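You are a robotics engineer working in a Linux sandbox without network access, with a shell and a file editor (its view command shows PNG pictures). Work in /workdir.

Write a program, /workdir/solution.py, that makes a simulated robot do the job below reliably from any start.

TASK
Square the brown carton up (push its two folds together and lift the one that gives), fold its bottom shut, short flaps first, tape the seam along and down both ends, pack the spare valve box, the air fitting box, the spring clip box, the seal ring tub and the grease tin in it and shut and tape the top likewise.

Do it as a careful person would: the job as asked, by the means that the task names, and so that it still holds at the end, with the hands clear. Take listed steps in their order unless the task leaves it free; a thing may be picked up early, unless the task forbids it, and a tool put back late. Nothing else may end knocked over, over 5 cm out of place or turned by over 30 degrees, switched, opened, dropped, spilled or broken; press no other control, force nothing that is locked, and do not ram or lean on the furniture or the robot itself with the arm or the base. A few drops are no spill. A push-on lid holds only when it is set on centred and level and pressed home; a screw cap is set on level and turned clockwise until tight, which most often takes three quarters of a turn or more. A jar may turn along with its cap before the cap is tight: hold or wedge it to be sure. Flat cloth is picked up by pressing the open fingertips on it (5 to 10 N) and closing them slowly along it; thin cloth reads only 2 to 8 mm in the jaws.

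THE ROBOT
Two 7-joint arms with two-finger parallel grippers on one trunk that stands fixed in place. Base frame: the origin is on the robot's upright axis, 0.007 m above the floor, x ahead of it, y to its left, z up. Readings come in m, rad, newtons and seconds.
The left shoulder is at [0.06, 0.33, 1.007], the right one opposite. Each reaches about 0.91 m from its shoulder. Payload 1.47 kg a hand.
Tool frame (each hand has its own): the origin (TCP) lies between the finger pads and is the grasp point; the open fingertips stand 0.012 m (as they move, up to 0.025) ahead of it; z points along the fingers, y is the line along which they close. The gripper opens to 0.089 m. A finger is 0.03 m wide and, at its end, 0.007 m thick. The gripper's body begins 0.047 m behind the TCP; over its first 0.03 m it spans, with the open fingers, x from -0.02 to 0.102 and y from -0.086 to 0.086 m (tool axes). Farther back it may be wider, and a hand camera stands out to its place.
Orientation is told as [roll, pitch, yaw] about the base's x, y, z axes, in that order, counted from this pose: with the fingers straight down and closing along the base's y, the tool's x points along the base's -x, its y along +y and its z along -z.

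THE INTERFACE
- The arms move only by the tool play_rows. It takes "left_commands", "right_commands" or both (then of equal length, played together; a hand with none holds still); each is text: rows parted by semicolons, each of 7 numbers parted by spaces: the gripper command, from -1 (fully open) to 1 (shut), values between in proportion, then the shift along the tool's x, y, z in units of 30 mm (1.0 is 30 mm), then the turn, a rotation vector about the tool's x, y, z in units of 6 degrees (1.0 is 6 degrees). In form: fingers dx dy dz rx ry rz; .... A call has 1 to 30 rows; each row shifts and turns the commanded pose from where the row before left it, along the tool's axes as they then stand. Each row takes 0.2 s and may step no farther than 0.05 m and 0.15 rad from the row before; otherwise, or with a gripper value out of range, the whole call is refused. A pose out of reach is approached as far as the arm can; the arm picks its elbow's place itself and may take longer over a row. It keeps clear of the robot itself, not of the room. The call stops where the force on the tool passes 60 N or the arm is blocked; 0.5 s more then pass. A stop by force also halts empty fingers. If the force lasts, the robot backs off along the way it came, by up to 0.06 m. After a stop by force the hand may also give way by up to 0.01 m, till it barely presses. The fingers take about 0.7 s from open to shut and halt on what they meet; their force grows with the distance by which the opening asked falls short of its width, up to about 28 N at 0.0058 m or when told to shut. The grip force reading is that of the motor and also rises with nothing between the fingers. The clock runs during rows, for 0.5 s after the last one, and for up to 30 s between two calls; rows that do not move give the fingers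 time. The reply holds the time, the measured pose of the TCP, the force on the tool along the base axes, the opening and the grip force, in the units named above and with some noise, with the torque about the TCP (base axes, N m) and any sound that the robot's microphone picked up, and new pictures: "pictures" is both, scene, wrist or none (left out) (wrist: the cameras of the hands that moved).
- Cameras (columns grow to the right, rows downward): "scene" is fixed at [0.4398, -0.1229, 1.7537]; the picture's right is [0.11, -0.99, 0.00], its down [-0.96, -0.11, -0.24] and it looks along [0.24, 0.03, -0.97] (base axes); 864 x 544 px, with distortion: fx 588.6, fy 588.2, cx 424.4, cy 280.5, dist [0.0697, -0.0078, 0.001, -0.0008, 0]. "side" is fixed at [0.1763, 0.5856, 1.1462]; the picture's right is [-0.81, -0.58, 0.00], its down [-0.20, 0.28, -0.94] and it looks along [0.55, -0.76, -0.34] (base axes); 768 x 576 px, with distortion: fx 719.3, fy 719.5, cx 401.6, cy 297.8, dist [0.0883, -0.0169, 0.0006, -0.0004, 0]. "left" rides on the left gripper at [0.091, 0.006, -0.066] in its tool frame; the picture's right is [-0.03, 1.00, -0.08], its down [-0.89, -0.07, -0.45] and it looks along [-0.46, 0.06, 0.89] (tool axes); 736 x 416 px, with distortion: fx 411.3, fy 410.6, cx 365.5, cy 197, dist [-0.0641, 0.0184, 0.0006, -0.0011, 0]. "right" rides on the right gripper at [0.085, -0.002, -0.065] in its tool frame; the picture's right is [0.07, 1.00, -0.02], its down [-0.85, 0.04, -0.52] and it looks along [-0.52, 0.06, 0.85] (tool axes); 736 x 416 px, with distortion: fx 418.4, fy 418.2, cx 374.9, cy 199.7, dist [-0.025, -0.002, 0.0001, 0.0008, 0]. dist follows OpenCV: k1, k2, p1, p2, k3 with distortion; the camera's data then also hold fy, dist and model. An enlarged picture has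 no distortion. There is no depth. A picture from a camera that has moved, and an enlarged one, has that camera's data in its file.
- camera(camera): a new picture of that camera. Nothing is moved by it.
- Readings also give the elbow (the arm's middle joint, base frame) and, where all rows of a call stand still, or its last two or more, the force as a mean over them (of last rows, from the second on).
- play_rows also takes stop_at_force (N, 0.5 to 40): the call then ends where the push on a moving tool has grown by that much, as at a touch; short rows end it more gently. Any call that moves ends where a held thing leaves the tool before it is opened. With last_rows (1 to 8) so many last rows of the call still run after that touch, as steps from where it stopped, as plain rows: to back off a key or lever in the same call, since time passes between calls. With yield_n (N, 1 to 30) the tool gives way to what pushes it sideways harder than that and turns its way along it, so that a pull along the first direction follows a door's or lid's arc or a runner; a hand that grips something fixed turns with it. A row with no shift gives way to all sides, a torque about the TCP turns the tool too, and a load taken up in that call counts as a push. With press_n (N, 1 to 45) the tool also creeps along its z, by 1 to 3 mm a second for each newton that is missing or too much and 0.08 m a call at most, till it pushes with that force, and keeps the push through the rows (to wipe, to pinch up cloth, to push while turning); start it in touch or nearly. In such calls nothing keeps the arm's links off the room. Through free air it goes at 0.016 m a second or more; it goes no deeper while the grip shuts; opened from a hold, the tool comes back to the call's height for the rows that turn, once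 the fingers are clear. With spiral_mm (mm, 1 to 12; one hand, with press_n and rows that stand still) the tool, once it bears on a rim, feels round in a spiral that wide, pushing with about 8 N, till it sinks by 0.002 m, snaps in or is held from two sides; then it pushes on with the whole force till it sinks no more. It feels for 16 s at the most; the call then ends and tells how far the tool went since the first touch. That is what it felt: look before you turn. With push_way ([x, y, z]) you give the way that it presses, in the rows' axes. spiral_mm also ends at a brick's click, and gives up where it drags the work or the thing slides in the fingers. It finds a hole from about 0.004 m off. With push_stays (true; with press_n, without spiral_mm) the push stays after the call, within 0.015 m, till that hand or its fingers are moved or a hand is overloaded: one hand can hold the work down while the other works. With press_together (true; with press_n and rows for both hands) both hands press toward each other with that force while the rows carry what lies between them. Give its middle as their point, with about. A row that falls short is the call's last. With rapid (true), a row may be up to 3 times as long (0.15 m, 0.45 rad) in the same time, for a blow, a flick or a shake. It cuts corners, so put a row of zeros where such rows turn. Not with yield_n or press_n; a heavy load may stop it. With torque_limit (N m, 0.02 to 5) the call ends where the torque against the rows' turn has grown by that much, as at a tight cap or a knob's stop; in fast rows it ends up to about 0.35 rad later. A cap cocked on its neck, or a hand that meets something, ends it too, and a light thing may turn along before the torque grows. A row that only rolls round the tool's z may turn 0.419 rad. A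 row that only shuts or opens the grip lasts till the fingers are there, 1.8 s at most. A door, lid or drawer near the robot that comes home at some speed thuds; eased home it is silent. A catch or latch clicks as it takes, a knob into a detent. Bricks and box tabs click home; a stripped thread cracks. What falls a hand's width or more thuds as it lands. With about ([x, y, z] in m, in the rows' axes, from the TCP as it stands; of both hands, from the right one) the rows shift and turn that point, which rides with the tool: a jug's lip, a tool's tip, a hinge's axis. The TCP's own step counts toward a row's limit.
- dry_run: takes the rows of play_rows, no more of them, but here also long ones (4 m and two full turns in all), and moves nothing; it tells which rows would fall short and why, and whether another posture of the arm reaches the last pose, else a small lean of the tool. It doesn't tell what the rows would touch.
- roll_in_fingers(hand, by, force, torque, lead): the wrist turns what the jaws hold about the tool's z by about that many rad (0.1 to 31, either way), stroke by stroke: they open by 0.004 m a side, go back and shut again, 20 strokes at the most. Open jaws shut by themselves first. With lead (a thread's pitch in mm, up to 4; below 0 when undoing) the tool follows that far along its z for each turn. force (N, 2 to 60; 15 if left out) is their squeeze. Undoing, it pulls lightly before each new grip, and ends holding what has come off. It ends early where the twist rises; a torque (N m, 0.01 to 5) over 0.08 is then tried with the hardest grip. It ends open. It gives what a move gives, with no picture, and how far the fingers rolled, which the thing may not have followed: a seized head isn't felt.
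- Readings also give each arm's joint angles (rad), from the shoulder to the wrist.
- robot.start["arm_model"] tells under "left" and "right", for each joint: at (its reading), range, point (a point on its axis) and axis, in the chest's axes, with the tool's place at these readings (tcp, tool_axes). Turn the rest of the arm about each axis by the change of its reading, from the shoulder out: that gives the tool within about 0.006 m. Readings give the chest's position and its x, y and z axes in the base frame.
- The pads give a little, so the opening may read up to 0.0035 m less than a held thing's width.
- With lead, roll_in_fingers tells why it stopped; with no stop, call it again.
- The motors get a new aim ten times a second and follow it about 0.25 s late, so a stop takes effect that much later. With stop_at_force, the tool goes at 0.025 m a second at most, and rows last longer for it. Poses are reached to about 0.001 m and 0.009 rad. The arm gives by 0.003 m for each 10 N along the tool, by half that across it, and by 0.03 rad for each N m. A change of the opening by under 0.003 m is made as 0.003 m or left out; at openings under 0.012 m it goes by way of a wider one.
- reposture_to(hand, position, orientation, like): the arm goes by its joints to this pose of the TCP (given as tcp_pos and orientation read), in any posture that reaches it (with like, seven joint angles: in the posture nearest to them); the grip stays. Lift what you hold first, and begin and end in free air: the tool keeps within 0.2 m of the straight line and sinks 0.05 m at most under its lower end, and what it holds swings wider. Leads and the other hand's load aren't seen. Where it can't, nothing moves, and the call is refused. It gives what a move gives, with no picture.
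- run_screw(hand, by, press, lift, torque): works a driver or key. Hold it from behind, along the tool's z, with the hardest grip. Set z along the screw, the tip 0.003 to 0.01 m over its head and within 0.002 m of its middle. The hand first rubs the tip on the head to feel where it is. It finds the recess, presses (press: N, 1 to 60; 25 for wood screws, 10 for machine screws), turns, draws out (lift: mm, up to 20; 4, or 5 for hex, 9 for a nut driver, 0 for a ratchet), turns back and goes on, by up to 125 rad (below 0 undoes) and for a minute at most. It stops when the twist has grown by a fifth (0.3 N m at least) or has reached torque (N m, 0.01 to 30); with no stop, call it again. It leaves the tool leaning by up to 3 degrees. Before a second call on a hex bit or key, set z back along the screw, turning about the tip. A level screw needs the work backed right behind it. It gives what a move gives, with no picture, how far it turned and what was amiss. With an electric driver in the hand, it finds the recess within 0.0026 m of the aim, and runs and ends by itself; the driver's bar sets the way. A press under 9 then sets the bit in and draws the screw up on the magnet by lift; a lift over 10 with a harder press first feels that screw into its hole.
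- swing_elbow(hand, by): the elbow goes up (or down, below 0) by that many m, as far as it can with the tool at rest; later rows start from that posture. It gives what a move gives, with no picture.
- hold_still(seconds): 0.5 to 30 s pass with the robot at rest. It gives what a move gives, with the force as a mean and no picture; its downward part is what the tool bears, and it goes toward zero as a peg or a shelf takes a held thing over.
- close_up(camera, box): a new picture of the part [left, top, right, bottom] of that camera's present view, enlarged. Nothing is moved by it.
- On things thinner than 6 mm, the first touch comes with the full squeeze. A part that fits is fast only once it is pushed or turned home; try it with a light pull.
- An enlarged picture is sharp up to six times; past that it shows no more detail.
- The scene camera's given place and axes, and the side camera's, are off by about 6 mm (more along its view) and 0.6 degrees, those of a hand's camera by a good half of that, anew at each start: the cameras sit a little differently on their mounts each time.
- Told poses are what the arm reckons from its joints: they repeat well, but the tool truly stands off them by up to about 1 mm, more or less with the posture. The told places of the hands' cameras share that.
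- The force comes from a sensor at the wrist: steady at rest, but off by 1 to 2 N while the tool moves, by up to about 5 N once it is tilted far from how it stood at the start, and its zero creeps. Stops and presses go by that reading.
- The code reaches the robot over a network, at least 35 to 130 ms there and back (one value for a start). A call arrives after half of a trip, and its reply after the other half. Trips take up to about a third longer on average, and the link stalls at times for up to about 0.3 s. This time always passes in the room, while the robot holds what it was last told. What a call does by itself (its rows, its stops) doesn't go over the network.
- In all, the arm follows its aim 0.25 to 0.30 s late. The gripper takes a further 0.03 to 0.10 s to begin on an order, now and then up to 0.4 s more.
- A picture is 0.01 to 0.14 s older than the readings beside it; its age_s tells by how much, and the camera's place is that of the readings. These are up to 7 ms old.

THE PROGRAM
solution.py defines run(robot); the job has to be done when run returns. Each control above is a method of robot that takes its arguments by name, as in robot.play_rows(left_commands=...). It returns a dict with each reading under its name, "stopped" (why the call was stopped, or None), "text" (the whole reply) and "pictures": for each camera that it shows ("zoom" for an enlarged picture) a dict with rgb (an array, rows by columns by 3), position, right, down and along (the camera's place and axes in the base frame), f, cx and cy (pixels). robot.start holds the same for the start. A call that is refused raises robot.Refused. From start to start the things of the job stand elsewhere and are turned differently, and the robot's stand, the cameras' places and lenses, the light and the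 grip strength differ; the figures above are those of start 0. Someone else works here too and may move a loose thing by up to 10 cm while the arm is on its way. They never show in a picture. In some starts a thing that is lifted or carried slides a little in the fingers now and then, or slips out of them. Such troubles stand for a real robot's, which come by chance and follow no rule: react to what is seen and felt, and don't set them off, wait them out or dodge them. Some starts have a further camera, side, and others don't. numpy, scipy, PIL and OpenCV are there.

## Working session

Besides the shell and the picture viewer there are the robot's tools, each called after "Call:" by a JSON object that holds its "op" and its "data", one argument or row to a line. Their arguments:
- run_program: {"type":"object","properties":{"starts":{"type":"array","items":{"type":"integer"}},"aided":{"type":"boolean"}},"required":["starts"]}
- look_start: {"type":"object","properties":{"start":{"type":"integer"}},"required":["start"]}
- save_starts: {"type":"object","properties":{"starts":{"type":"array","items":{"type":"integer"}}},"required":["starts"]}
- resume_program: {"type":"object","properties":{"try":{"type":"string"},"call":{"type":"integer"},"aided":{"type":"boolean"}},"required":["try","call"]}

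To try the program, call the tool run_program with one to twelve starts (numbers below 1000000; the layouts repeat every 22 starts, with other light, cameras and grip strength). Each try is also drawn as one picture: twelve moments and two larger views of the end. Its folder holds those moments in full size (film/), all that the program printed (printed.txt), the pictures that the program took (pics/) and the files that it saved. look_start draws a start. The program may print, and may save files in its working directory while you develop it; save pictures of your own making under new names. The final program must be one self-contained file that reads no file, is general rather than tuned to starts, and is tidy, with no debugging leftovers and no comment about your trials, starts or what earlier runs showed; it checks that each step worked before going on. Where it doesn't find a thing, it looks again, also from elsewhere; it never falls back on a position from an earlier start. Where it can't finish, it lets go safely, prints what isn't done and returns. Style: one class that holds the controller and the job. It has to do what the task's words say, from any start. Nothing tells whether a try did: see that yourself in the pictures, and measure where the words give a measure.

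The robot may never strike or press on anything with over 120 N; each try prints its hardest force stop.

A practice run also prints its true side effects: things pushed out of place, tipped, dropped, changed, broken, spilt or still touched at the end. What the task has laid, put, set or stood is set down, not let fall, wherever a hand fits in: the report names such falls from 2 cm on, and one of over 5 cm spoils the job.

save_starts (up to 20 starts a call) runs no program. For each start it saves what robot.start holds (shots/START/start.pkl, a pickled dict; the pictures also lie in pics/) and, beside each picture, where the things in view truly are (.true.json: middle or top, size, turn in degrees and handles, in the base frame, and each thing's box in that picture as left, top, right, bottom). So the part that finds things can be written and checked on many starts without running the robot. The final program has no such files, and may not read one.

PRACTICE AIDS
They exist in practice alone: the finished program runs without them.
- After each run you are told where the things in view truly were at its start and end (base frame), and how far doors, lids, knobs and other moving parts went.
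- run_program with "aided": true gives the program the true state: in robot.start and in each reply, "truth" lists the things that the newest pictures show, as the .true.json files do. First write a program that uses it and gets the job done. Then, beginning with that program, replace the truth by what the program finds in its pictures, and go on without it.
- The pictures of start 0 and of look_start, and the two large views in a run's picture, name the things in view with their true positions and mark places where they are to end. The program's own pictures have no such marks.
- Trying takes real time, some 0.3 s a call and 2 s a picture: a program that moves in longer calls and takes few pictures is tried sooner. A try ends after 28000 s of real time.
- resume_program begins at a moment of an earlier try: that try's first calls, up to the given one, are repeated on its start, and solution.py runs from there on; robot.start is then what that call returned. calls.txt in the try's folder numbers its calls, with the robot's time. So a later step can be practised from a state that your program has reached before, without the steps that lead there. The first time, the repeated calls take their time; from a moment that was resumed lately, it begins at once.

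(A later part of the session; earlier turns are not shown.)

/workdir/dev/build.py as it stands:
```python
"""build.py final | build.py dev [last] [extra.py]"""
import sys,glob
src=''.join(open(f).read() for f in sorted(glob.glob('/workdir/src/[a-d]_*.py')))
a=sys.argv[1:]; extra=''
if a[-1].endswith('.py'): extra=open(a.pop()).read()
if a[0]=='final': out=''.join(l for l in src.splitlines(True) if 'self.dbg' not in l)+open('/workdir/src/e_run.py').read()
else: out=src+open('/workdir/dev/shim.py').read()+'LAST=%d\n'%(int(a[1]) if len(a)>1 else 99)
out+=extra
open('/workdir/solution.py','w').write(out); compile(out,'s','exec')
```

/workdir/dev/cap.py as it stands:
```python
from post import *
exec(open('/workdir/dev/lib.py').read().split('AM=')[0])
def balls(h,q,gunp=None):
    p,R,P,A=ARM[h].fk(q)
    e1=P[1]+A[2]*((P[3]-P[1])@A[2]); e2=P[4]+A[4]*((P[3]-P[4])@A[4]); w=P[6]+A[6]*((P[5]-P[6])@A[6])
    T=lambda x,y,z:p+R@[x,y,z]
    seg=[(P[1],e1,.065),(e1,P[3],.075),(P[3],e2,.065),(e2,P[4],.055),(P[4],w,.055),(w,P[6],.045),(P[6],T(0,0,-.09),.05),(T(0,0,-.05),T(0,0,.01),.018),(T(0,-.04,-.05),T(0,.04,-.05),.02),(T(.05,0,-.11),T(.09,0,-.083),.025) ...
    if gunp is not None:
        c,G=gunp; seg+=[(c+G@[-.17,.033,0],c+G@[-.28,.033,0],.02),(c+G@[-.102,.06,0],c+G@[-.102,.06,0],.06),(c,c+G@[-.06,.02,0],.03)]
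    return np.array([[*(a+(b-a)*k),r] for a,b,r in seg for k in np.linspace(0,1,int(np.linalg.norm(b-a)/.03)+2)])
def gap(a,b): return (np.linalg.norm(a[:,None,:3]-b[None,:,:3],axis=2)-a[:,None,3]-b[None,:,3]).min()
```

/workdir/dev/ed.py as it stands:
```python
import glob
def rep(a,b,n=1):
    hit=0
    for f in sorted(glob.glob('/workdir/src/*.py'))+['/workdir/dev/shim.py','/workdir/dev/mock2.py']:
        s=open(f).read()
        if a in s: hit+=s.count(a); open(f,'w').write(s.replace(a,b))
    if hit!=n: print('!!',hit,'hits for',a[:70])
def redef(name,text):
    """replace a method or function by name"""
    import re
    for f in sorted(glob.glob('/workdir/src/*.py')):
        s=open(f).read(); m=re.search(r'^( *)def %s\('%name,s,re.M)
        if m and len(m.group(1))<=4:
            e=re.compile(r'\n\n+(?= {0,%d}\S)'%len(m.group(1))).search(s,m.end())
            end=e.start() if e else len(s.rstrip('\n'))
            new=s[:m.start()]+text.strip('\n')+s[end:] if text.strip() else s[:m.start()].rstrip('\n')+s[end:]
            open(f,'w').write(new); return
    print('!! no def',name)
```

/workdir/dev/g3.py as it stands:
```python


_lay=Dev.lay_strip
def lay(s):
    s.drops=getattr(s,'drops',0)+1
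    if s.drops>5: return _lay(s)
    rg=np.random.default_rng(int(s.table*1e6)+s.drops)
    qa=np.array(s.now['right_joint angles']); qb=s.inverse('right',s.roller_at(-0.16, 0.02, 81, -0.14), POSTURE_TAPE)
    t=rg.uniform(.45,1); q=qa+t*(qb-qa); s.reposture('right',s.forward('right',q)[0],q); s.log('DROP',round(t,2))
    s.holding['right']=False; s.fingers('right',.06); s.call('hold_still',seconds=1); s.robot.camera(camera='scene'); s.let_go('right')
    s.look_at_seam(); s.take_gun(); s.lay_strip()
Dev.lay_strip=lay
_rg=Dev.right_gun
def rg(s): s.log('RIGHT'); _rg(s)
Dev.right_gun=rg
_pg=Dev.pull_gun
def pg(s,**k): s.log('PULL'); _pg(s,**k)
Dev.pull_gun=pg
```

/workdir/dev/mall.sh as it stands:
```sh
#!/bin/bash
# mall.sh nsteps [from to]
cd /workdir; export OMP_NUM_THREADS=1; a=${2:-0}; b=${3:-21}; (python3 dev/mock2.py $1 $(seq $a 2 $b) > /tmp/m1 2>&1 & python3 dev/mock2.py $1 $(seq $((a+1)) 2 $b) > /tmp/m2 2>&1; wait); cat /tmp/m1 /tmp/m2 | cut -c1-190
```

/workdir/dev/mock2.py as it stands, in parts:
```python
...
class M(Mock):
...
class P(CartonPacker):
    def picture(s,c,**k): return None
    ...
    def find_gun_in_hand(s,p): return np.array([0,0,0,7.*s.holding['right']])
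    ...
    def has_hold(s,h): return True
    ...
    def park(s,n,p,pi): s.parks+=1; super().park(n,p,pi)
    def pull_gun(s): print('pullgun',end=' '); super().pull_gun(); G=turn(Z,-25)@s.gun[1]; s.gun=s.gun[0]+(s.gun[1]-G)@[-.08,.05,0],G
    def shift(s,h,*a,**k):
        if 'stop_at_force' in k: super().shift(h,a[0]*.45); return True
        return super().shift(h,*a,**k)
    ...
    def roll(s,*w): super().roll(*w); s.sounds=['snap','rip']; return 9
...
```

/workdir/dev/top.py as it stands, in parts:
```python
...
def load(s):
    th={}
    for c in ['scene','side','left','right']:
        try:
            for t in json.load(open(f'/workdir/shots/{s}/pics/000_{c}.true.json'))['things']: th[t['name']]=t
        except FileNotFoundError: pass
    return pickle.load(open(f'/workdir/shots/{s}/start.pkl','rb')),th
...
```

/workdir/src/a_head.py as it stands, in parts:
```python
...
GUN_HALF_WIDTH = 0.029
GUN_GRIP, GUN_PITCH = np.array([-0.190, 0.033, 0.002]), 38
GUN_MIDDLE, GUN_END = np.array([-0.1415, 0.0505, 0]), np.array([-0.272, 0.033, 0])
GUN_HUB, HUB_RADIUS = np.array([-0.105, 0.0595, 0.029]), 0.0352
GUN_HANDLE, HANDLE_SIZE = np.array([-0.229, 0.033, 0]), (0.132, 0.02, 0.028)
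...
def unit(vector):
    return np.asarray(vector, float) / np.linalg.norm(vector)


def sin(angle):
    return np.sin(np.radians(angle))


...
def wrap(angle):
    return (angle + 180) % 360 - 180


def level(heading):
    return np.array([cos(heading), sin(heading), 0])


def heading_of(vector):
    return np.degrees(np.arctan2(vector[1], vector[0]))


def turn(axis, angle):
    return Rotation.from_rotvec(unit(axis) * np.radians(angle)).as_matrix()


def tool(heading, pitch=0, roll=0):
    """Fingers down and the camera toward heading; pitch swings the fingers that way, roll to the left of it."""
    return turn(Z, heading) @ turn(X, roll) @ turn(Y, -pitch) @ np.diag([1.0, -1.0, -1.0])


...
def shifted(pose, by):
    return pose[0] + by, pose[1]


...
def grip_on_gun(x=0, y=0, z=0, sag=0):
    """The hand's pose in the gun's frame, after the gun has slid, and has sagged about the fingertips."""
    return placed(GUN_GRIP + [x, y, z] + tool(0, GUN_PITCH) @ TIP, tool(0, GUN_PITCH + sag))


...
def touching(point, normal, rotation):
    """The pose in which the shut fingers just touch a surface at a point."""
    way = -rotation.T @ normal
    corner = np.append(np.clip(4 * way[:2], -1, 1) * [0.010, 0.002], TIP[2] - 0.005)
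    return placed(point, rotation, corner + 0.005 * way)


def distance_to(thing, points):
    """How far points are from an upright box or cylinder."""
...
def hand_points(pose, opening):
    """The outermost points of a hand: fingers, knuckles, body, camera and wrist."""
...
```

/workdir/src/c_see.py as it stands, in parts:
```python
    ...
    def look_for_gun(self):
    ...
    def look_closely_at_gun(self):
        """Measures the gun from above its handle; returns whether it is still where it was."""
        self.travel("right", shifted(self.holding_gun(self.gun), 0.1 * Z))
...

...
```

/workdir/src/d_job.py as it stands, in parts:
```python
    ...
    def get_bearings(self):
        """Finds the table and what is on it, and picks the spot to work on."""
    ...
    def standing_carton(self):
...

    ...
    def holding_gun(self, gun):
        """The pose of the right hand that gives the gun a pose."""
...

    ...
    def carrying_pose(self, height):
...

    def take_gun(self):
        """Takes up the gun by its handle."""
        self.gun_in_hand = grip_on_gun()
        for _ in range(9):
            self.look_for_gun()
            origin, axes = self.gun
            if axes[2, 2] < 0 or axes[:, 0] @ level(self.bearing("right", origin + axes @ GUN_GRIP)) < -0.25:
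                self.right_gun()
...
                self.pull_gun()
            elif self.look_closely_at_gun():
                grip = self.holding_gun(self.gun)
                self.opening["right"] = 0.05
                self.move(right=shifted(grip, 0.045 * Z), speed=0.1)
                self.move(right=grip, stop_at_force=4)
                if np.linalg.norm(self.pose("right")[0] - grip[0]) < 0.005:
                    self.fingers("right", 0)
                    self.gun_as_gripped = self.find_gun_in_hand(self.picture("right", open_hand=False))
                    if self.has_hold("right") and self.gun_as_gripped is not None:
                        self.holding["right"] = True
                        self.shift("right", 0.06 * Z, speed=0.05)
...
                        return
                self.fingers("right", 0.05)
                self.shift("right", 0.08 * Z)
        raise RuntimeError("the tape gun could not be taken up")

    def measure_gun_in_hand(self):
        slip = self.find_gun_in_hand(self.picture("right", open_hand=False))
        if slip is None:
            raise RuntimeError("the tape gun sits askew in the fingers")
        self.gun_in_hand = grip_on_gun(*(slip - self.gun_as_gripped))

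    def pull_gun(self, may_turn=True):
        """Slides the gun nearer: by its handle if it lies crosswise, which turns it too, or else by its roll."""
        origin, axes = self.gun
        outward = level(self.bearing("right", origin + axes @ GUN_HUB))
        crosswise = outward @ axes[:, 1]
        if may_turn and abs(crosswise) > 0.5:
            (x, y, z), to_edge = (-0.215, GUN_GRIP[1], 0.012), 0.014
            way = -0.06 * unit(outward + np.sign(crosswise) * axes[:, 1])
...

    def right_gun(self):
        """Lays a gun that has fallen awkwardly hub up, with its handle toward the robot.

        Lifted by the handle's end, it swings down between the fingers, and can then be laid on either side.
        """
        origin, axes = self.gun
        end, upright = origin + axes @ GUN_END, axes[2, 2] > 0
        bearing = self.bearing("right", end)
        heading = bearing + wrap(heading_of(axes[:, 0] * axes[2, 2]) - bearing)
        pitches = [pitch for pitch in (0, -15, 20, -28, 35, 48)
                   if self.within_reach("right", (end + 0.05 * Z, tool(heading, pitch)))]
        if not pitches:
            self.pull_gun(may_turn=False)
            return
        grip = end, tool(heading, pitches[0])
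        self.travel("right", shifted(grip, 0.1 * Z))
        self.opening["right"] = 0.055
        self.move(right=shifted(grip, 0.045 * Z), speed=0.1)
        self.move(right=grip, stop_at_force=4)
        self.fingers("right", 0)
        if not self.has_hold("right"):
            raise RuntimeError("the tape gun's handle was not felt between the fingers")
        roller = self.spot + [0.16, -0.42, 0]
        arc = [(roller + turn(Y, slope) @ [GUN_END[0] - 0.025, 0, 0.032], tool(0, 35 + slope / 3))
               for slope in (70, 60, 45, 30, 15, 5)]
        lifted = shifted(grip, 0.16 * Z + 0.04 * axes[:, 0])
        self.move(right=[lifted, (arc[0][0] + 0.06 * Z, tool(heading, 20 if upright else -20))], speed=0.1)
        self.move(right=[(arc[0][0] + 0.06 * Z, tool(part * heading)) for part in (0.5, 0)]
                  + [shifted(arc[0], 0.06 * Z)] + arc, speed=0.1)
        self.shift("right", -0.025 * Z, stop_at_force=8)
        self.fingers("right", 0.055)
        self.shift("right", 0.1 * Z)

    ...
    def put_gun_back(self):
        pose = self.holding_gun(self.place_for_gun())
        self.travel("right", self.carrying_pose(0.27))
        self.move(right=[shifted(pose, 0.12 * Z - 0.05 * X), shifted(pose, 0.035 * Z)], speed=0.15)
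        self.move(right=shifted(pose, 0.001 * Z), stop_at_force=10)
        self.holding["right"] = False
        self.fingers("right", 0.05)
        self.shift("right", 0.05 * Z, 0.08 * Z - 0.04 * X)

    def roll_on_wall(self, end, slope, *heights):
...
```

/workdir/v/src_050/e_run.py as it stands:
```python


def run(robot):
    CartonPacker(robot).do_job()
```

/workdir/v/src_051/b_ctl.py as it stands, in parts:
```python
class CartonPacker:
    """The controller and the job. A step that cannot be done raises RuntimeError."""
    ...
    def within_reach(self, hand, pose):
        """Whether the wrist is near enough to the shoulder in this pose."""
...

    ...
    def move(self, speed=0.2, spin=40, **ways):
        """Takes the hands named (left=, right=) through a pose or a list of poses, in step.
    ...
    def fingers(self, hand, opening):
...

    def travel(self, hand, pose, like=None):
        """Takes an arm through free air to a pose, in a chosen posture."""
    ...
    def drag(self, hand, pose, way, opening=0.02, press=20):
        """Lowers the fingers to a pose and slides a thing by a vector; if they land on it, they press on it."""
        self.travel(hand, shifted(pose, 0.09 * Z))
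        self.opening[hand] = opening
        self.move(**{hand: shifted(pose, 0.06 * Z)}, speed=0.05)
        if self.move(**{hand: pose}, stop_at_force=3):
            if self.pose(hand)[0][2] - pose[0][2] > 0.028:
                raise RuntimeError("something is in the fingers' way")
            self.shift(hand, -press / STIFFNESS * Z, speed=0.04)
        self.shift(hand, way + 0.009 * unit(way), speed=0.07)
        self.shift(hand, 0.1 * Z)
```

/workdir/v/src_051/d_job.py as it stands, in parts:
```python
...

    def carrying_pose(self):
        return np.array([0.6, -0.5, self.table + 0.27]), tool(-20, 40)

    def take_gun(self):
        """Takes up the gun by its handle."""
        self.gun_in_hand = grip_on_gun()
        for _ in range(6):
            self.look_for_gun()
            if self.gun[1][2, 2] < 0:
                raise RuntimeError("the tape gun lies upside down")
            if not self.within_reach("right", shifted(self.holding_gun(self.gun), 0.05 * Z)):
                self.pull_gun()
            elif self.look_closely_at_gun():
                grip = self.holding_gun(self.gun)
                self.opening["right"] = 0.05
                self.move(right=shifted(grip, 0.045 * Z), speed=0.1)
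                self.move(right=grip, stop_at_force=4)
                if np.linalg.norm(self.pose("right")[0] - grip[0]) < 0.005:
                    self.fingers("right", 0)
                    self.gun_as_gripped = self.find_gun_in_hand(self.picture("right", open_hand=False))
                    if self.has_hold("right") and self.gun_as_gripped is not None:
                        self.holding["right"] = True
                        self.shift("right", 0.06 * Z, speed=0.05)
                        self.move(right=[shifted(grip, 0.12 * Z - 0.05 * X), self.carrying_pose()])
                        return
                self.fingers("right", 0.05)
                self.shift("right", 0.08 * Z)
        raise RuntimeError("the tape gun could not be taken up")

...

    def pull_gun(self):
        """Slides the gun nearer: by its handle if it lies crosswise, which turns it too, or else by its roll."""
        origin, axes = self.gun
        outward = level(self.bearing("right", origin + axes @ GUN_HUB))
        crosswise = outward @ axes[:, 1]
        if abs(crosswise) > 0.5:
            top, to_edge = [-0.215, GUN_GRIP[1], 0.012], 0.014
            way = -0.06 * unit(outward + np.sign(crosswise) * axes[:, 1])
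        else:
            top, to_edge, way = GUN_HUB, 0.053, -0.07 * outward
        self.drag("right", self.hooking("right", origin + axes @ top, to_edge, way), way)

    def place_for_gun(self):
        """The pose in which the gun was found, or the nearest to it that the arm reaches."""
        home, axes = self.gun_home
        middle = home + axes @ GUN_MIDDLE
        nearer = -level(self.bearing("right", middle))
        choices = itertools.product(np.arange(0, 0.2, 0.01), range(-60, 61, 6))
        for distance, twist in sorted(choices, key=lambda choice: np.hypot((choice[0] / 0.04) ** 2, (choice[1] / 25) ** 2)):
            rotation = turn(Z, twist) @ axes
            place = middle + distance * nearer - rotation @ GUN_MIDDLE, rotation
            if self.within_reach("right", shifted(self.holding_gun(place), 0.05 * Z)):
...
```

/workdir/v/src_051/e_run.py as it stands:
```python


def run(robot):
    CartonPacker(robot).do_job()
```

```bash
cd /workdir && python3 - <<'E'
import sys; sys.path.insert(0,'dev')
from ed import *
redef('take_gun','''
    def take_gun(self):
        """Takes up the gun by its handle, after bringing it to lie so that this can be done."""
        self.gun_in_hand = grip_on_gun()
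        for _ in range(10):
            self.look_for_gun()
            origin, axes = self.gun
            if np.any(distance_to(self.standing_carton(), [origin, origin + axes @ GUN_END]) < (0.07, 0.15)):
                self.fetch_gun()
            elif axes[2, 2] < 0 or axes[:, 0] @ level(self.bearing("right", origin + axes @ GUN_GRIP)) < -0.25:
                self.right_gun()
            elif not self.within_reach("right", shifted(self.holding_gun(self.gun), 0.05 * Z)):
                self.pull_gun()
            elif self.look_closely_at_gun():
                grip = self.holding_gun(self.gun)
                if self.grip_handle(grip):
                    self.gun_as_gripped = self.find_gun_in_hand(self.picture("right", open_hand=False))
                    if self.gun_as_gripped is not None:
                        self.holding["right"] = True
                        self.shift("right", 0.06 * Z, speed=0.05)
                        self.move(right=[shifted(grip, 0.1 * Z - 0.05 * X), self.carrying_pose(0.16)])
                        return
                self.leave_handle()
        raise RuntimeError("the tape gun could not be taken up")

    def grip_handle(self, pose):
        """Lowers the right fingers round the gun's handle and shuts them; returns whether they have it."""
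        self.opening["right"] = 0.05
        self.move(right=shifted(pose, 0.045 * Z), speed=0.1)
        self.move(right=pose, stop_at_force=4)
        if np.linalg.norm(self.pose("right")[0] - pose[0]) > 0.005:
            return False
        self.fingers("right", 0)
        return self.has_hold("right")

    def leave_handle(self):
        self.holding["right"] = False
        self.fingers("right", 0.05)
        self.shift("right", 0.05 * Z, 0.08 * Z - 0.04 * X)
''')
rep('''        self.move(right=shifted(pose, 0.001 * Z), stop_at_force=10)
        self.holding["right"] = False
        self.fingers("right", 0.05)
        self.shift("right", 0.05 * Z, 0.08 * Z - 0.04 * X)
''','''        self.move(right=shifted(pose, 0.001 * Z), stop_at_force=10)
        self.leave_handle()
''')
redef('pull_gun','''
    def pull_gun(self):
        """Slides the gun nearer: by its handle if it lies crosswise, which turns it too, or else by its roll."""
        origin, axes = self.gun
        outward = level(self.bearing("right", origin + axes @ GUN_HUB))
        crosswise = outward @ axes[:, 1]
        if abs(crosswise) > 0.5:
            top, to_edge = [-0.215, GUN_GRIP[1], 0.012], 0.014
            way = -0.06 * unit(outward + np.sign(crosswise) * axes[:, 1])
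        else:
            top, to_edge, way = GUN_HUB, ROLL_RADIUS, -0.07 * outward
        self.drag("right", self.hooking("right", origin + axes @ top, to_edge, way), way)

    def fetch_gun(self):
        """Slides a fallen gun by its roll toward the free part of the table before the right arm."""
        origin, axes = self.gun
        top = origin + axes @ (GUN_HUB * [1, 1, axes[2, 2]])
        way = (self.spot - top) * [1, 1, 0] + [-0.02, -0.46, 0]
        way *= min(1, 0.13 / np.linalg.norm(way))
        self.drag("right", self.hooking("right", top, ROLL_RADIUS, way, self.standing_carton()), way)
''')
redef('right_gun','''
    def right_gun(self):
        """Lays a gun that has fallen awkwardly hub up, with its handle toward the robot.

        Lifted by the handle's end, it swings down between the fingers, and can then be laid on either side.
        """
        origin, axes = self.gun
        end = origin + axes @ GUN_END
        bearing = self.bearing("right", end)
        heading = bearing + wrap(heading_of(axes[:, 0] * axes[2, 2]) - bearing)
        grips = [(end, tool(heading, pitch)) for pitch in (0, -15, 20, -28, 35)]
        grip = next((grip for grip in grips if self.within_reach("right", shifted(grip, 0.11 * Z))), None)
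        if not grip:
            self.fetch_gun()
            return
        self.travel("right", shifted(grip, 0.1 * Z))
        hang = np.array([0.57, -0.45, self.table + 0.32])
        roller = np.array([self.spot[0] + 0.16, -0.5, self.table])
        twist = self.bearing("right", hang) - bearing
        try:
            if self.grip_handle(grip):
                self.move(right=[shifted(grip, 0.1 * Z), (hang, tool(heading + twist)), (hang, tool(heading / 2)),
                                 (hang, tool(0, 20))], speed=0.1)
                self.move(right=[(roller + turn(Y, slope) @ [GUN_END[0] - 0.025, 0, 0.032], tool(0, 35 + slope / 3))
                                 for slope in (80, 60, 45, 30, 15, 5)], speed=0.1)
        finally:
            self.shift("right", (self.table + GUN_HALF_WIDTH + 0.003 - self.aim["right"][0][2]) * Z, stop_at_force=8)
            self.leave_handle()
''')
redef('hooking','''
    def hooking(self, hand, top, to_edge, way, *obstacles):
        """The pose from which to drag a thing by a vector: behind its edge or, if that is too far off, on its top."""
        for behind, twist, pitch in itertools.product((True, False), (0, 25, 50, 75), (20, 35, 45, 52, 58)):
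            heading = self.bearing(hand, top) + twist
            offset = to_edge + 0.009 + 0.016 * abs(sin(heading - heading_of(way)))
            pose = touching(top - (offset * unit(way) + 0.007 * Z if behind else 0.01 * Z), Z, tool(heading, pitch))
            points = np.vstack([hand_points(shifted(pose, part * way), 0.02) for part in (0, 0.5, 1)])
            if self.within_reach(hand, pose) and all(distance_to(thing, points).min() > 0.01 for thing in obstacles):
                return pose
        raise RuntimeError("a thing lies where the fingers cannot get at it")
''')
rep('GUN_HUB, HUB_RADIUS = np.array([-0.105, 0.0595, 0.029]), 0.0352','GUN_HUB, HUB_RADIUS, ROLL_RADIUS = np.array([-0.105, 0.0595, 0.029]), 0.0352, 0.053')
rep('''        self.travel(hand, shifted(pose, 0.09 * Z))
        self.opening[hand] = opening
''','''        self.fingers(hand, opening)
        self.travel(hand, shifted(pose, 0.09 * Z))
''')
E
cat > dev/mock3.py <<'E'
"""kinematic test of the fallen-gun recovery"""
import sys; A=sys.argv[1:]; sys.argv=sys.argv[:1]+['0']
exec(open('/workdir/dev/mock2.py').read())
class Q(P):
    def fetch_gun(s): print('F',end=''); CartonPacker.fetch_gun(s); s.gun=s.gun[0]+s.way,s.gun[1]
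    def pull_gun(s): print('P',end=''); CartonPacker.pull_gun(s); s.gun=s.gun[0]+s.way,s.gun[1]
    def drag(s,h,p,way,**k): s.way=way; super().drag(h,p,way,**k)
    def right_gun(s):
        g=s.gun; super().right_gun()
        if s.gun is g: print('R',end=''); s.gun=np.array([s.spot[0]+.14,-.53,s.table+.029]),np.eye(3)
for i in range(int(A[0]),int(A[1])):
    N=i%22; m=M(N); TH=load(N)[1]; s=Q(m); s.k=0; s.get_bearings(); rg=np.random.default_rng(i)
    while 1:
        R=turn(Z,rg.uniform(0,360))@turn(X,rg.choice([0,180,180])); c=s.spot+[rg.uniform(0,.22),rg.uniform(-.45,-.13),.029]; o=c-R@GUN_MIDDLE
        pts=np.array([o,o+R@[-.295,.033,0],o+R@[-.105,.06,0]])
        if (distance_to(s.standing_carton(),pts)>[.01,.01,.05]).all() and (pts[:,0]+[0,0,.05]).max()<s.spot[0]+.26: break
    s.gun=o,R
    try: s.take_gun(); print('.',end=' ')
    except RuntimeError as e: print('\n',i,np.round(c,2),round(heading_of(R[:,0])),round(R[2,2]),e,['%s:%d'%(f.name,f.lineno) for f in traceback.extract_tb(e.__traceback__)][2:5])
E
OMP_NUM_THREADS=1 python3 dev/mock3.py 0 80 2>&1 | grep -v "jump left" | cut -c1-330
```

```text
R   !jump right 4 [-0.58  0.12  0.4   2.39  0.94 -0.09 -0.93] [ 0.27  0.18 -0.45  2.35  0.73 -0.07 -0.55]
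. R   !jump right 3 [-0.75  0.09  0.54  2.38  1.04  0.03 -1.14] [-0.5   0.09  0.28  2.4   0.63 -0.05 -0.64]
   !jump right 4 [-0.5   0.09  0.28  2.4   0.63 -0.05 -0.64] [ 0.22  0.12 -0.49  2.39  0.19 -0.05 -0.09]
. FR   !jump right 4 [-0.49  0.07  0.3   2.42  0.89 -0.05 -0.87] [ 0.32  0.15 -0.55  2.37  0.5  -0.05 -0.35]
.    !jump right 8 [-0.26  0.13  0.07  2.35  0.66 -0.04 -0.65] [ 0.28  0.13 -0.52  2.38  0.36 -0.06 -0.23]
. FFR   !jump right 3 [-0.75  0.05  0.53  2.41  1.24  0.04 -1.34] [-0.55  0.09  0.35  2.41  0.83 -0.06 -0.82]
   !jump right 4 [-0.55  0.09  0.35  2.41  0.83 -0.06 -0.82] [ 0.29  0.15 -0.52  2.38  0.48 -0.06 -0.33]
. F. R   !jump right 4 [-0.54  0.1   0.36  2.41  0.93 -0.07 -0.91] [ 0.3   0.16 -0.51  2.36  0.63 -0.06 -0.46]
. FR   !jump right 3 [-0.65  0.03  0.42  2.43  1.26  0.06 -1.35] [-0.5   0.08  0.31  2.42  0.85 -0.05 -0.84]
   !jump right 4 [-0.5   0.08  0.31  2.42  0.85 -0.05 -0.84] [ 0.31  0.14 -0.54  2.38  0.45 -0.05 -0.31]
. FR   !jump right 3 [-0.58  0.01  0.36  2.44  1.24  0.07 -1.32] [-0.47  0.06  0.27  2.43  0.82 -0.04 -0.81]
   !jump right 4 [-0.47  0.06  0.27  2.43  0.82 -0.04 -0.81] [ 0.32  0.13 -0.56  2.38  0.36 -0.05 -0.23]
. FFF   !jump right 12 [-0.13  0.11 -0.26  2.32 -0.97  0.04  1.05] [-0.42  0.11  0.03  2.37 -0.57 -0.04  0.54]
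. F   !jump right 2 [ 0.23  0.26 -0.54  2.3  -1.12 -0.38  0.94] [ 0.08  0.2  -0.39  2.13 -1.75 -0.31  1.56]
R   !jump right 3 [-0.88  0.08  0.67  2.4   1.16  0.02 -1.26] [-0.57  0.1   0.37  2.41  0.74 -0.07 -0.74]
   !jump right 4 [-0.57  0.1   0.37  2.41  0.74 -0.07 -0.74] [ 0.26  0.14 -0.49  2.38  0.41 -0.06 -0.27]
. R   !jump right 3 [-0.68  0.03  0.46  2.42  1.25  0.05 -1.34] [-0.52  0.08  0.32  2.42  0.84 -0.06 -0.83]
   !jump right 4 [-0.52  0.08  0.32  2.42  0.84 -0.06 -0.83] [ 0.31  0.14 -0.54  2.38  0.46 -0.06 -0.32]
. R   !jump right 3 [-0.63  0.02  0.41  2.43  1.24  0.06 -1.33] [-0.5   0.07  0.3   2.42  0.83 -0.05 -0.82]
   !jump right 4 [-0.5   0.07  0.3   2.42  0.83 -0.05 -0.82] [ 0.31  0.14 -0.55  2.38  0.41 -0.05 -0.27]
. FR   !jump right 4 [-0.5   0.08  0.32  2.41  0.93 -0.06 -0.91] [ 0.32  0.16 -0.53  2.37  0.58 -0.06 -0.42]
. FFR   !jump right 4 [-0.52  0.09  0.33  2.41  0.96 -0.07 -0.94] [ 0.32  0.16 -0.52  2.36  0.64 -0.06 -0.47]
. R. R   !jump right 3 [-0.65  0.02  0.43  2.43  1.21  0.06 -1.3 ] [-0.51  0.07  0.3   2.42  0.78 -0.05 -0.78]
   !jump right 4 [-0.51  0.07  0.3   2.42  0.78 -0.05 -0.78] [ 0.29  0.13 -0.54  2.39  0.32 -0.05 -0.2 ]
. F. R   !jump right 3 [-0.59  0.01  0.36  2.44  1.24  0.07 -1.32] [-0.47  0.06  0.27  2.43  0.82 -0.04 -0.81]
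   !jump right 4 [-0.47  0.06  0.27  2.43  0.82 -0.04 -0.81] [ 0.32  0.13 -0.56  2.38  0.36 -0.05 -0.23]
. R   !jump right 4 [-0.51  0.11  0.3   2.39  0.69 -0.06 -0.69] [ 0.24  0.14 -0.48  2.38  0.38 -0.06 -0.25]
. R   !jump right 4 [-0.59  0.13  0.42  2.39  1.01 -0.1  -1.  ] [ 0.26  0.19 -0.44  2.34  0.82 -0.08 -0.63]
. R   !jump right 3 [-0.62  0.02  0.39  2.43  1.24  0.07 -1.33] [-0.49  0.07  0.29  2.42  0.82 -0.05 -0.81]
   !jump right 4 [-0.49  0.07  0.29  2.42  0.82 -0.05 -0.81] [ 0.31  0.13 -0.55  2.38  0.38 -0.05 -0.25]
. R   !jump right 4 [-0.58  0.12  0.4   2.39  0.94 -0.09 -0.93] [ 0.27  0.18 -0.45  2.35  0.73 -0.07 -0.55]
. R   !jump right 3 [-0.75  0.09  0.54  2.38  1.04  0.03 -1.14] [-0.5   0.09  0.28  2.4   0.63 -0.05 -0.64]
   !jump right 4 [-0.5   0.09  0.28  2.4   0.63 -0.05 -0.64] [ 0.22  0.12 -0.49  2.39  0.19 -0.05 -0.09]
. FR   !jump right 4 [-0.49  0.07  0.3   2.42  0.89 -0.05 -0.87] [ 0.32  0.15 -0.55  2.37  0.5  -0.05 -0.35]
. FR   !jump right 3 [-0.67  0.03  0.45  2.42  1.23  0.06 -1.32] [-0.52  0.08  0.32  2.42  0.81 -0.05 -0.8 ]
   !jump right 4 [-0.52  0.08  0.32  2.42  0.81 -0.05 -0.8 ] [ 0.3   0.14 -0.54  2.38  0.39 -0.05 -0.26]
. FR   !jump right 3 [-0.75  0.05  0.53  2.41  1.24  0.04 -1.34] [-0.55  0.09  0.35  2.41  0.83 -0.06 -0.82]
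   !jump right 4 [-0.55  0.09  0.35  2.41  0.83 -0.06 -0.82] [ 0.29  0.15 -0.52  2.38  0.48 -0.06 -0.33]
. F. . R   !jump right 3 [-0.65  0.03  0.42  2.43  1.26  0.06 -1.35] [-0.5   0.08  0.31  2.42  0.85 -0.05 -0.84]
   !jump right 4 [-0.5   0.08  0.31  2.42  0.85 -0.05 -0.84] [ 0.31  0.14 -0.54  2.38  0.45 -0.05 -0.31]
. FR   !jump right 3 [-0.58  0.01  0.36  2.44  1.24  0.07 -1.32] [-0.47  0.06  0.27  2.43  0.82 -0.04 -0.81]
   !jump right 4 [-0.47  0.06  0.27  2.43  0.82 -0.04 -0.81] [ 0.32  0.13 -0.56  2.38  0.36 -0.05 -0.23]
. R   !jump right 3 [-0.8   0.06  0.58  2.41  1.15  0.04 -1.25] [-0.57  0.08  0.36  2.42  0.71 -0.06 -0.71]
   !jump right 4 [-0.57  0.08  0.36  2.42  0.71 -0.06 -0.71] [ 0.25  0.13 -0.51  2.39  0.28 -0.06 -0.17]
. R   !jump right 3 [-0.88  0.08  0.67  2.4   1.16  0.02 -1.26] [-0.57  0.1   0.37  2.41  0.74 -0.07 -0.74]
   !jump right 4 [-0.57  0.1   0.37  2.41  0.74 -0.07 -0.74] [ 0.26  0.14 -0.49  2.38  0.41 -0.06 -0.27]
. FR   !jump right 3 [-0.68  0.03  0.46  2.42  1.25  0.05 -1.34] [-0.52  0.08  0.32  2.42  0.84 -0.06 -0.83]
   !jump right 4 [-0.52  0.08  0.32  2.42  0.84 -0.06 -0.83] [ 0.31  0.14 -0.54  2.38  0.46 -0.06 -0.32]
.    !jump right 1 [-0.45  0.18  0.44  2.49  0.21 -0.17 -0.29] [-1.06  0.07  1.06  2.57  0.26 -0.13 -0.31]
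. FR   !jump right 4 [-0.5   0.08  0.32  2.41  0.93 -0.06 -0.91] [ 0.32  0.16 -0.53  2.37  0.58 -0.06 -0.42]
. FFR   !jump right 4 [-0.52  0.09  0.33  2.41  0.96 -0.07 -0.94] [ 0.32  0.16 -0.52  2.36  0.64 -0.06 -0.47]
. F. R   !jump right 3 [-0.65  0.02  0.43  2.43  1.21  0.06 -1.3 ] [-0.51  0.07  0.3   2.42  0.78 -0.05 -0.78]
   !jump right 4 [-0.51  0.07  0.3   2.42  0.78 -0.05 -0.78] [ 0.29  0.13 -0.54  2.39  0.32 -0.05 -0.2 ]
. R   !jump right 4 [-0.53  0.15  0.34  2.38  0.79 -0.09 -0.79] [ 0.21  0.17 -0.4   2.36  0.65 -0.08 -0.48]
. FR   !jump right 3 [-0.59  0.01  0.36  2.44  1.24  0.07 -1.32] [-0.47  0.06  0.27  2.43  0.82 -0.04 -0.81]
   !jump right 4 [-0.47  0.06  0.27  2.43  0.82 -0.04 -0.81] [ 0.32  0.13 -0.56  2.38  0.36 -0.05 -0.23]
. FR   !jump right 4 [-0.51  0.11  0.3   2.39  0.69 -0.06 -0.69] [ 0.24  0.14 -0.48  2.38  0.38 -0.06 -0.25]
. FR   !jump right 4 [-0.59  0.13  0.42  2.39  1.01 -0.1  -1.  ] [ 0.26  0.19 -0.44  2.34  0.82 -0.08 -0.63]
. FFR   !jump right 3 [-0.62  0.02  0.39  2.43  1.24  0.07 -1.33] [-0.49  0.07  0.29  2.42  0.82 -0.05 -0.81]
   !jump right 4 [-0.49  0.07  0.29  2.42  0.82 -0.05 -0.81] [ 0.31  0.13 -0.55  2.38  0.38 -0.05 -0.25]
. FFFR   !jump right 4 [-0.58  0.12  0.4   2.39  0.94 -0.09 -0.93] [ 0.27  0.18 -0.45  2.35  0.73 -0.07 -0.55]
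. R   !jump right 3 [-0.75  0.09  0.54  2.38  1.04  0.03 -1.14] [-0.5   0.09  0.28  2.4   0.63 -0.05 -0.64]
   !jump right 4 [-0.5   0.09  0.28  2.4   0.63 -0.05 -0.64] [ 0.22  0.12 -0.49  2.39  0.19 -0.05 -0.09]
. F   !jump right 4 [-0.16  0.06 -0.26  2.4  -1.11 -0.    1.12] [-0.46  0.12  0.06  2.36 -0.65 -0.04  0.61]
. R   !jump right 3 [-0.67  0.03  0.45  2.42  1.23  0.06 -1.32] [-0.52  0.08  0.32  2.42  0.81 -0.05 -0.8 ]
   !jump right 4 [-0.52  0.08  0.32  2.42  0.81 -0.05 -0.8 ] [ 0.3   0.14 -0.54  2.38  0.39 -0.05 -0.26]
. FR   !jump right 3 [-0.75  0.05  0.53  2.41  1.24  0.04 -1.34] [-0.55  0.09  0.35  2.41  0.83 -0.06 -0.82]
   !jump right 4 [-0.55  0.09  0.35  2.41  0.83 -0.06 -0.82] [ 0.29  0.15 -0.52  2.38  0.48 -0.06 -0.33]
. R   !jump right 4 [-0.52  0.15  0.32  2.38  0.73 -0.09 -0.73] [ 0.2   0.16 -0.41  2.37  0.57 -0.08 -0.42]
. FR   !jump right 4 [-0.54  0.1   0.36  2.41  0.93 -0.07 -0.91] [ 0.3   0.16 -0.51  2.36  0.63 -0.06 -0.46]
. R   !jump right 3 [-0.65  0.03  0.42  2.43  1.26  0.06 -1.35] [-0.5   0.08  0.31  2.42  0.85 -0.05 -0.84]
   !jump right 4 [-0.5   0.08  0.31  2.42  0.85 -0.05 -0.84] [ 0.31  0.14 -0.54  2.38  0.45 -0.05 -0.31]
. R   !jump right 3 [-0.58  0.01  0.36  2.44  1.24  0.07 -1.32] [-0.47  0.06  0.27  2.43  0.82 -0.04 -0.81]
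   !jump right 4 [-0.47  0.06  0.27  2.43  0.82 -0.04 -0.81] [ 0.32  0.13 -0.56  2.38  0.36 -0.05 -0.23]
. FR   !jump right 3 [-0.8   0.06  0.58  2.41  1.15  0.04 -1.25] [-0.57  0.08  0.36  2.42  0.71 -0.06 -0.71]
   !jump right 4 [-0.57  0.08  0.36  2.42  0.71 -0.06 -0.71] [ 0.25  0.13 -0.51  2.39  0.28 -0.06 -0.17]
. F   !jump right 14 [-0.26  0.13  0.06  2.33  0.84 -0.02 -0.83] [ 0.32  0.15 -0.54  2.37  0.53 -0.06 -0.37]
. FR   !jump right 3 [-0.68  0.03  0.46  2.42  1.25  0.05 -1.34] [-0.52  0.08  0.32  2.42  0.84 -0.06 -0.83]
   !jump right 4 [-0.52  0.08  0.32  2.42  0.84 -0.06 -0.83] [ 0.31  0.14 -0.54  2.38  0.46 -0.06 -0.32]
. FFFR   !jump right 3 [-0.63  0.02  0.41  2.43  1.24  0.06 -1.33] [-0.5   0.07  0.3   2.42  0.83 -0.05 -0.82]
   !jump right 4 [-0.5   0.07  0.3   2.42  0.83 -0.05 -0.82] [ 0.31  0.14 -0.55  2.38  0.41 -0.05 -0.27]
. R   !jump right 4 [-0.5   0.08  0.32  2.41  0.93 -0.06 -0.91] [ 0.32  0.16 -0.53  2.37  0.58 -0.06 -0.42]
. R   !jump right 4 [-0.52  0.09  0.33  2.41  0.96 -0.07 -0.94] [ 0.32  0.16 -0.52  2.36  0.64 -0.06 -0.47]
. R. F   !jump right 3 [-0.81  0.02  0.69  2.46  1.12 -0.03 -1.1 ] [-0.43  0.06  0.22  2.47  0.46 -0.08 -0.43]
   !jump right 4 [-0.43  0.06  0.22  2.47  0.46 -0.08 -0.43] [ 0.15  0.12 -0.43  2.4   0.1  -0.06 -0.02]
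. FR   !jump right 4 [-0.53  0.15  0.34  2.38  0.79 -0.09 -0.79] [ 0.21  0.17 -0.4   2.36  0.65 -0.08 -0.48]
. R   !jump right 3 [-0.59  0.01  0.36  2.44  1.24  0.07 -1.32] [-0.47  0.06  0.27  2.43  0.82 -0.04 -0.81]
   !jump right 4 [-0.47  0.06  0.27  2.43  0.82 -0.04 -0.81] [ 0.32  0.13 -0.56  2.38  0.36 -0.05 -0.23]
. R   !jump right 4 [-0.51  0.11  0.3   2.39  0.69 -0.06 -0.69] [ 0.24  0.14 -0.48  2.38  0.38 -0.06 -0.25]
. R   !jump right 4 [-0.59  0.13  0.42  2.39  1.01 -0.1  -1.  ] [ 0.26  0.19 -0.44  2.34  0.82 -0.08 -0.63]
. R   !jump right 3 [-0.62  0.02  0.39  2.43  1.24  0.07 -1.33] [-0.49  0.07  0.29  2.42  0.82 -0.05 -0.81]
   !jump right 4 [-0.49  0.07  0.29  2.42  0.82 -0.05 -0.81] [ 0.31  0.13 -0.55  2.38  0.38 -0.05 -0.25]
. F. FR   !jump right 3 [-0.75  0.09  0.54  2.38  1.04  0.03 -1.14] [-0.5   0.09  0.28  2.4   0.63 -0.05 -0.64]
   !jump right 4 [-0.5   0.09  0.28  2.4   0.63 -0.05 -0.64] [ 0.22  0.12 -0.49  2.39  0.19 -0.05 -0.09]
. R   !jump right 4 [-0.49  0.07  0.3   2.42  0.89 -0.05 -0.87] [ 0.32  0.15 -0.55  2.37  0.5  -0.05 -0.35]
. R   !jump right 3 [-0.67  0.03  0.45  2.42  1.23  0.06 -1.32] [-0.52  0.08  0.32  2.42  0.81 -0.05 -0.8 ]
   !jump right 4 [-0.52  0.08  0.32  2.42  0.81 -0.05 -0.8 ] [ 0.3   0.14 -0.54  2.38  0.39 -0.05 -0.26]
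. FR   !jump right 3 [-0.75  0.05  0.53  2.41  1.24  0.04 -1.34] [-0.55  0.09  0.35  2.41  0.83 -0.06 -0.82]
   !jump right 4 [-0.55  0.09  0.35  2.41  0.83 -0.06 -0.82] [ 0.29  0.15 -0.52  2.38  0.48 -0.06 -0.33]
. FF   !jump right 1 [-1.09  0.37  0.87  2.26  1.86 -0.08 -2.23] [-1.25  0.28  1.03  2.39  1.35 -0.06 -1.69]
R   !jump right 4 [-0.52  0.15  0.32  2.38  0.73 -0.09 -0.73] [ 0.2   0.16 -0.41  2.37  0.57 -0.08 -0.42]
. R   !jump right 4 [-0.54  0.1   0.36  2.41  0.93 -0.07 -0.91] [ 0.3   0.16 -0.51  2.36  0.63 -0.06 -0.46]
. FR   !jump right 3 [-0.65  0.03  0.42  2.43  1.26  0.06 -1.35] [-0.5   0.08  0.31  2.42  0.85 -0.05 -0.84]
   !jump right 4 [-0.5   0.08  0.31  2.42  0.85 -0.05 -0.84] [ 0.31  0.14 -0.54  2.38  0.45 -0.05 -0.31]
. FFR   !jump right 3 [-0.58  0.01  0.36  2.44  1.24  0.07 -1.32] [-0.47  0.06  0.27  2.43  0.82 -0.04 -0.81]
   !jump right 4 [-0.47  0.06  0.27  2.43  0.82 -0.04 -0.81] [ 0.32  0.13 -0.56  2.38  0.36 -0.05 -0.23]
. PF   !jump right 14 [-0.21  0.12  0.01  2.34  0.75 -0.02 -0.74] [ 0.33  0.13 -0.56  2.38  0.41 -0.05 -0.27]
. R   !jump right 3 [-0.88  0.08  0.67  2.4   1.16  0.02 -1.26] [-0.57  0.1   0.37  2.41  0.74 -0.07 -0.74]
   !jump right 4 [-0.57  0.1   0.37  2.41  0.74 -0.07 -0.74] [ 0.26  0.14 -0.49  2.38  0.41 -0.06 -0.27]
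. FR   !jump right 3 [-0.68  0.03  0.46  2.42  1.25  0.05 -1.34] [-0.52  0.08  0.32  2.42  0.84 -0.06 -0.83]
   !jump right 4 [-0.52  0.08  0.32  2.42  0.84 -0.06 -0.83] [ 0.31  0.14 -0.54  2.38  0.46 -0.06 -0.32]
. R   !jump right 3 [-0.63  0.02  0.41  2.43  1.24  0.06 -1.33] [-0.5   0.07  0.3   2.42  0.83 -0.05 -0.82]
   !jump right 4 [-0.5   0.07  0.3   2.42  0.83 -0.05 -0.82] [ 0.31  0.14 -0.55  2.38  0.41 -0.05 -0.27]
.    !jump right 8 [-0.29  0.12  0.11  2.37  0.79 -0.05 -0.77] [ 0.29  0.15 -0.5   2.37  0.53 -0.06 -0.38]
. 
```

```bash
cd /workdir && python3 - <<'E'
import sys; sys.path.insert(0,'dev')
from ed import *
redef('carrying_pose','''
    def carrying_pose(self):
        return np.array([0.6, -0.5, self.table + 0.27]), tool(-20, 40)
''')
rep('''shifted(grip, 0.1 * Z - 0.05 * X), self.carrying_pose(0.16)]''','''shifted(grip, 0.12 * Z - 0.05 * X), self.carrying_pose()]''')
rep('''self.carrying_pose(0.27)''','''self.carrying_pose()''')
E
OMP_NUM_THREADS=1 python3 dev/mock3.py 0 30 2>&1 | grep -c "jump right"; dev/mall.sh 10 | grep -c " ok "; python3 dev/build.py dev 4 dev/g3.py
```

```text
1
19
```

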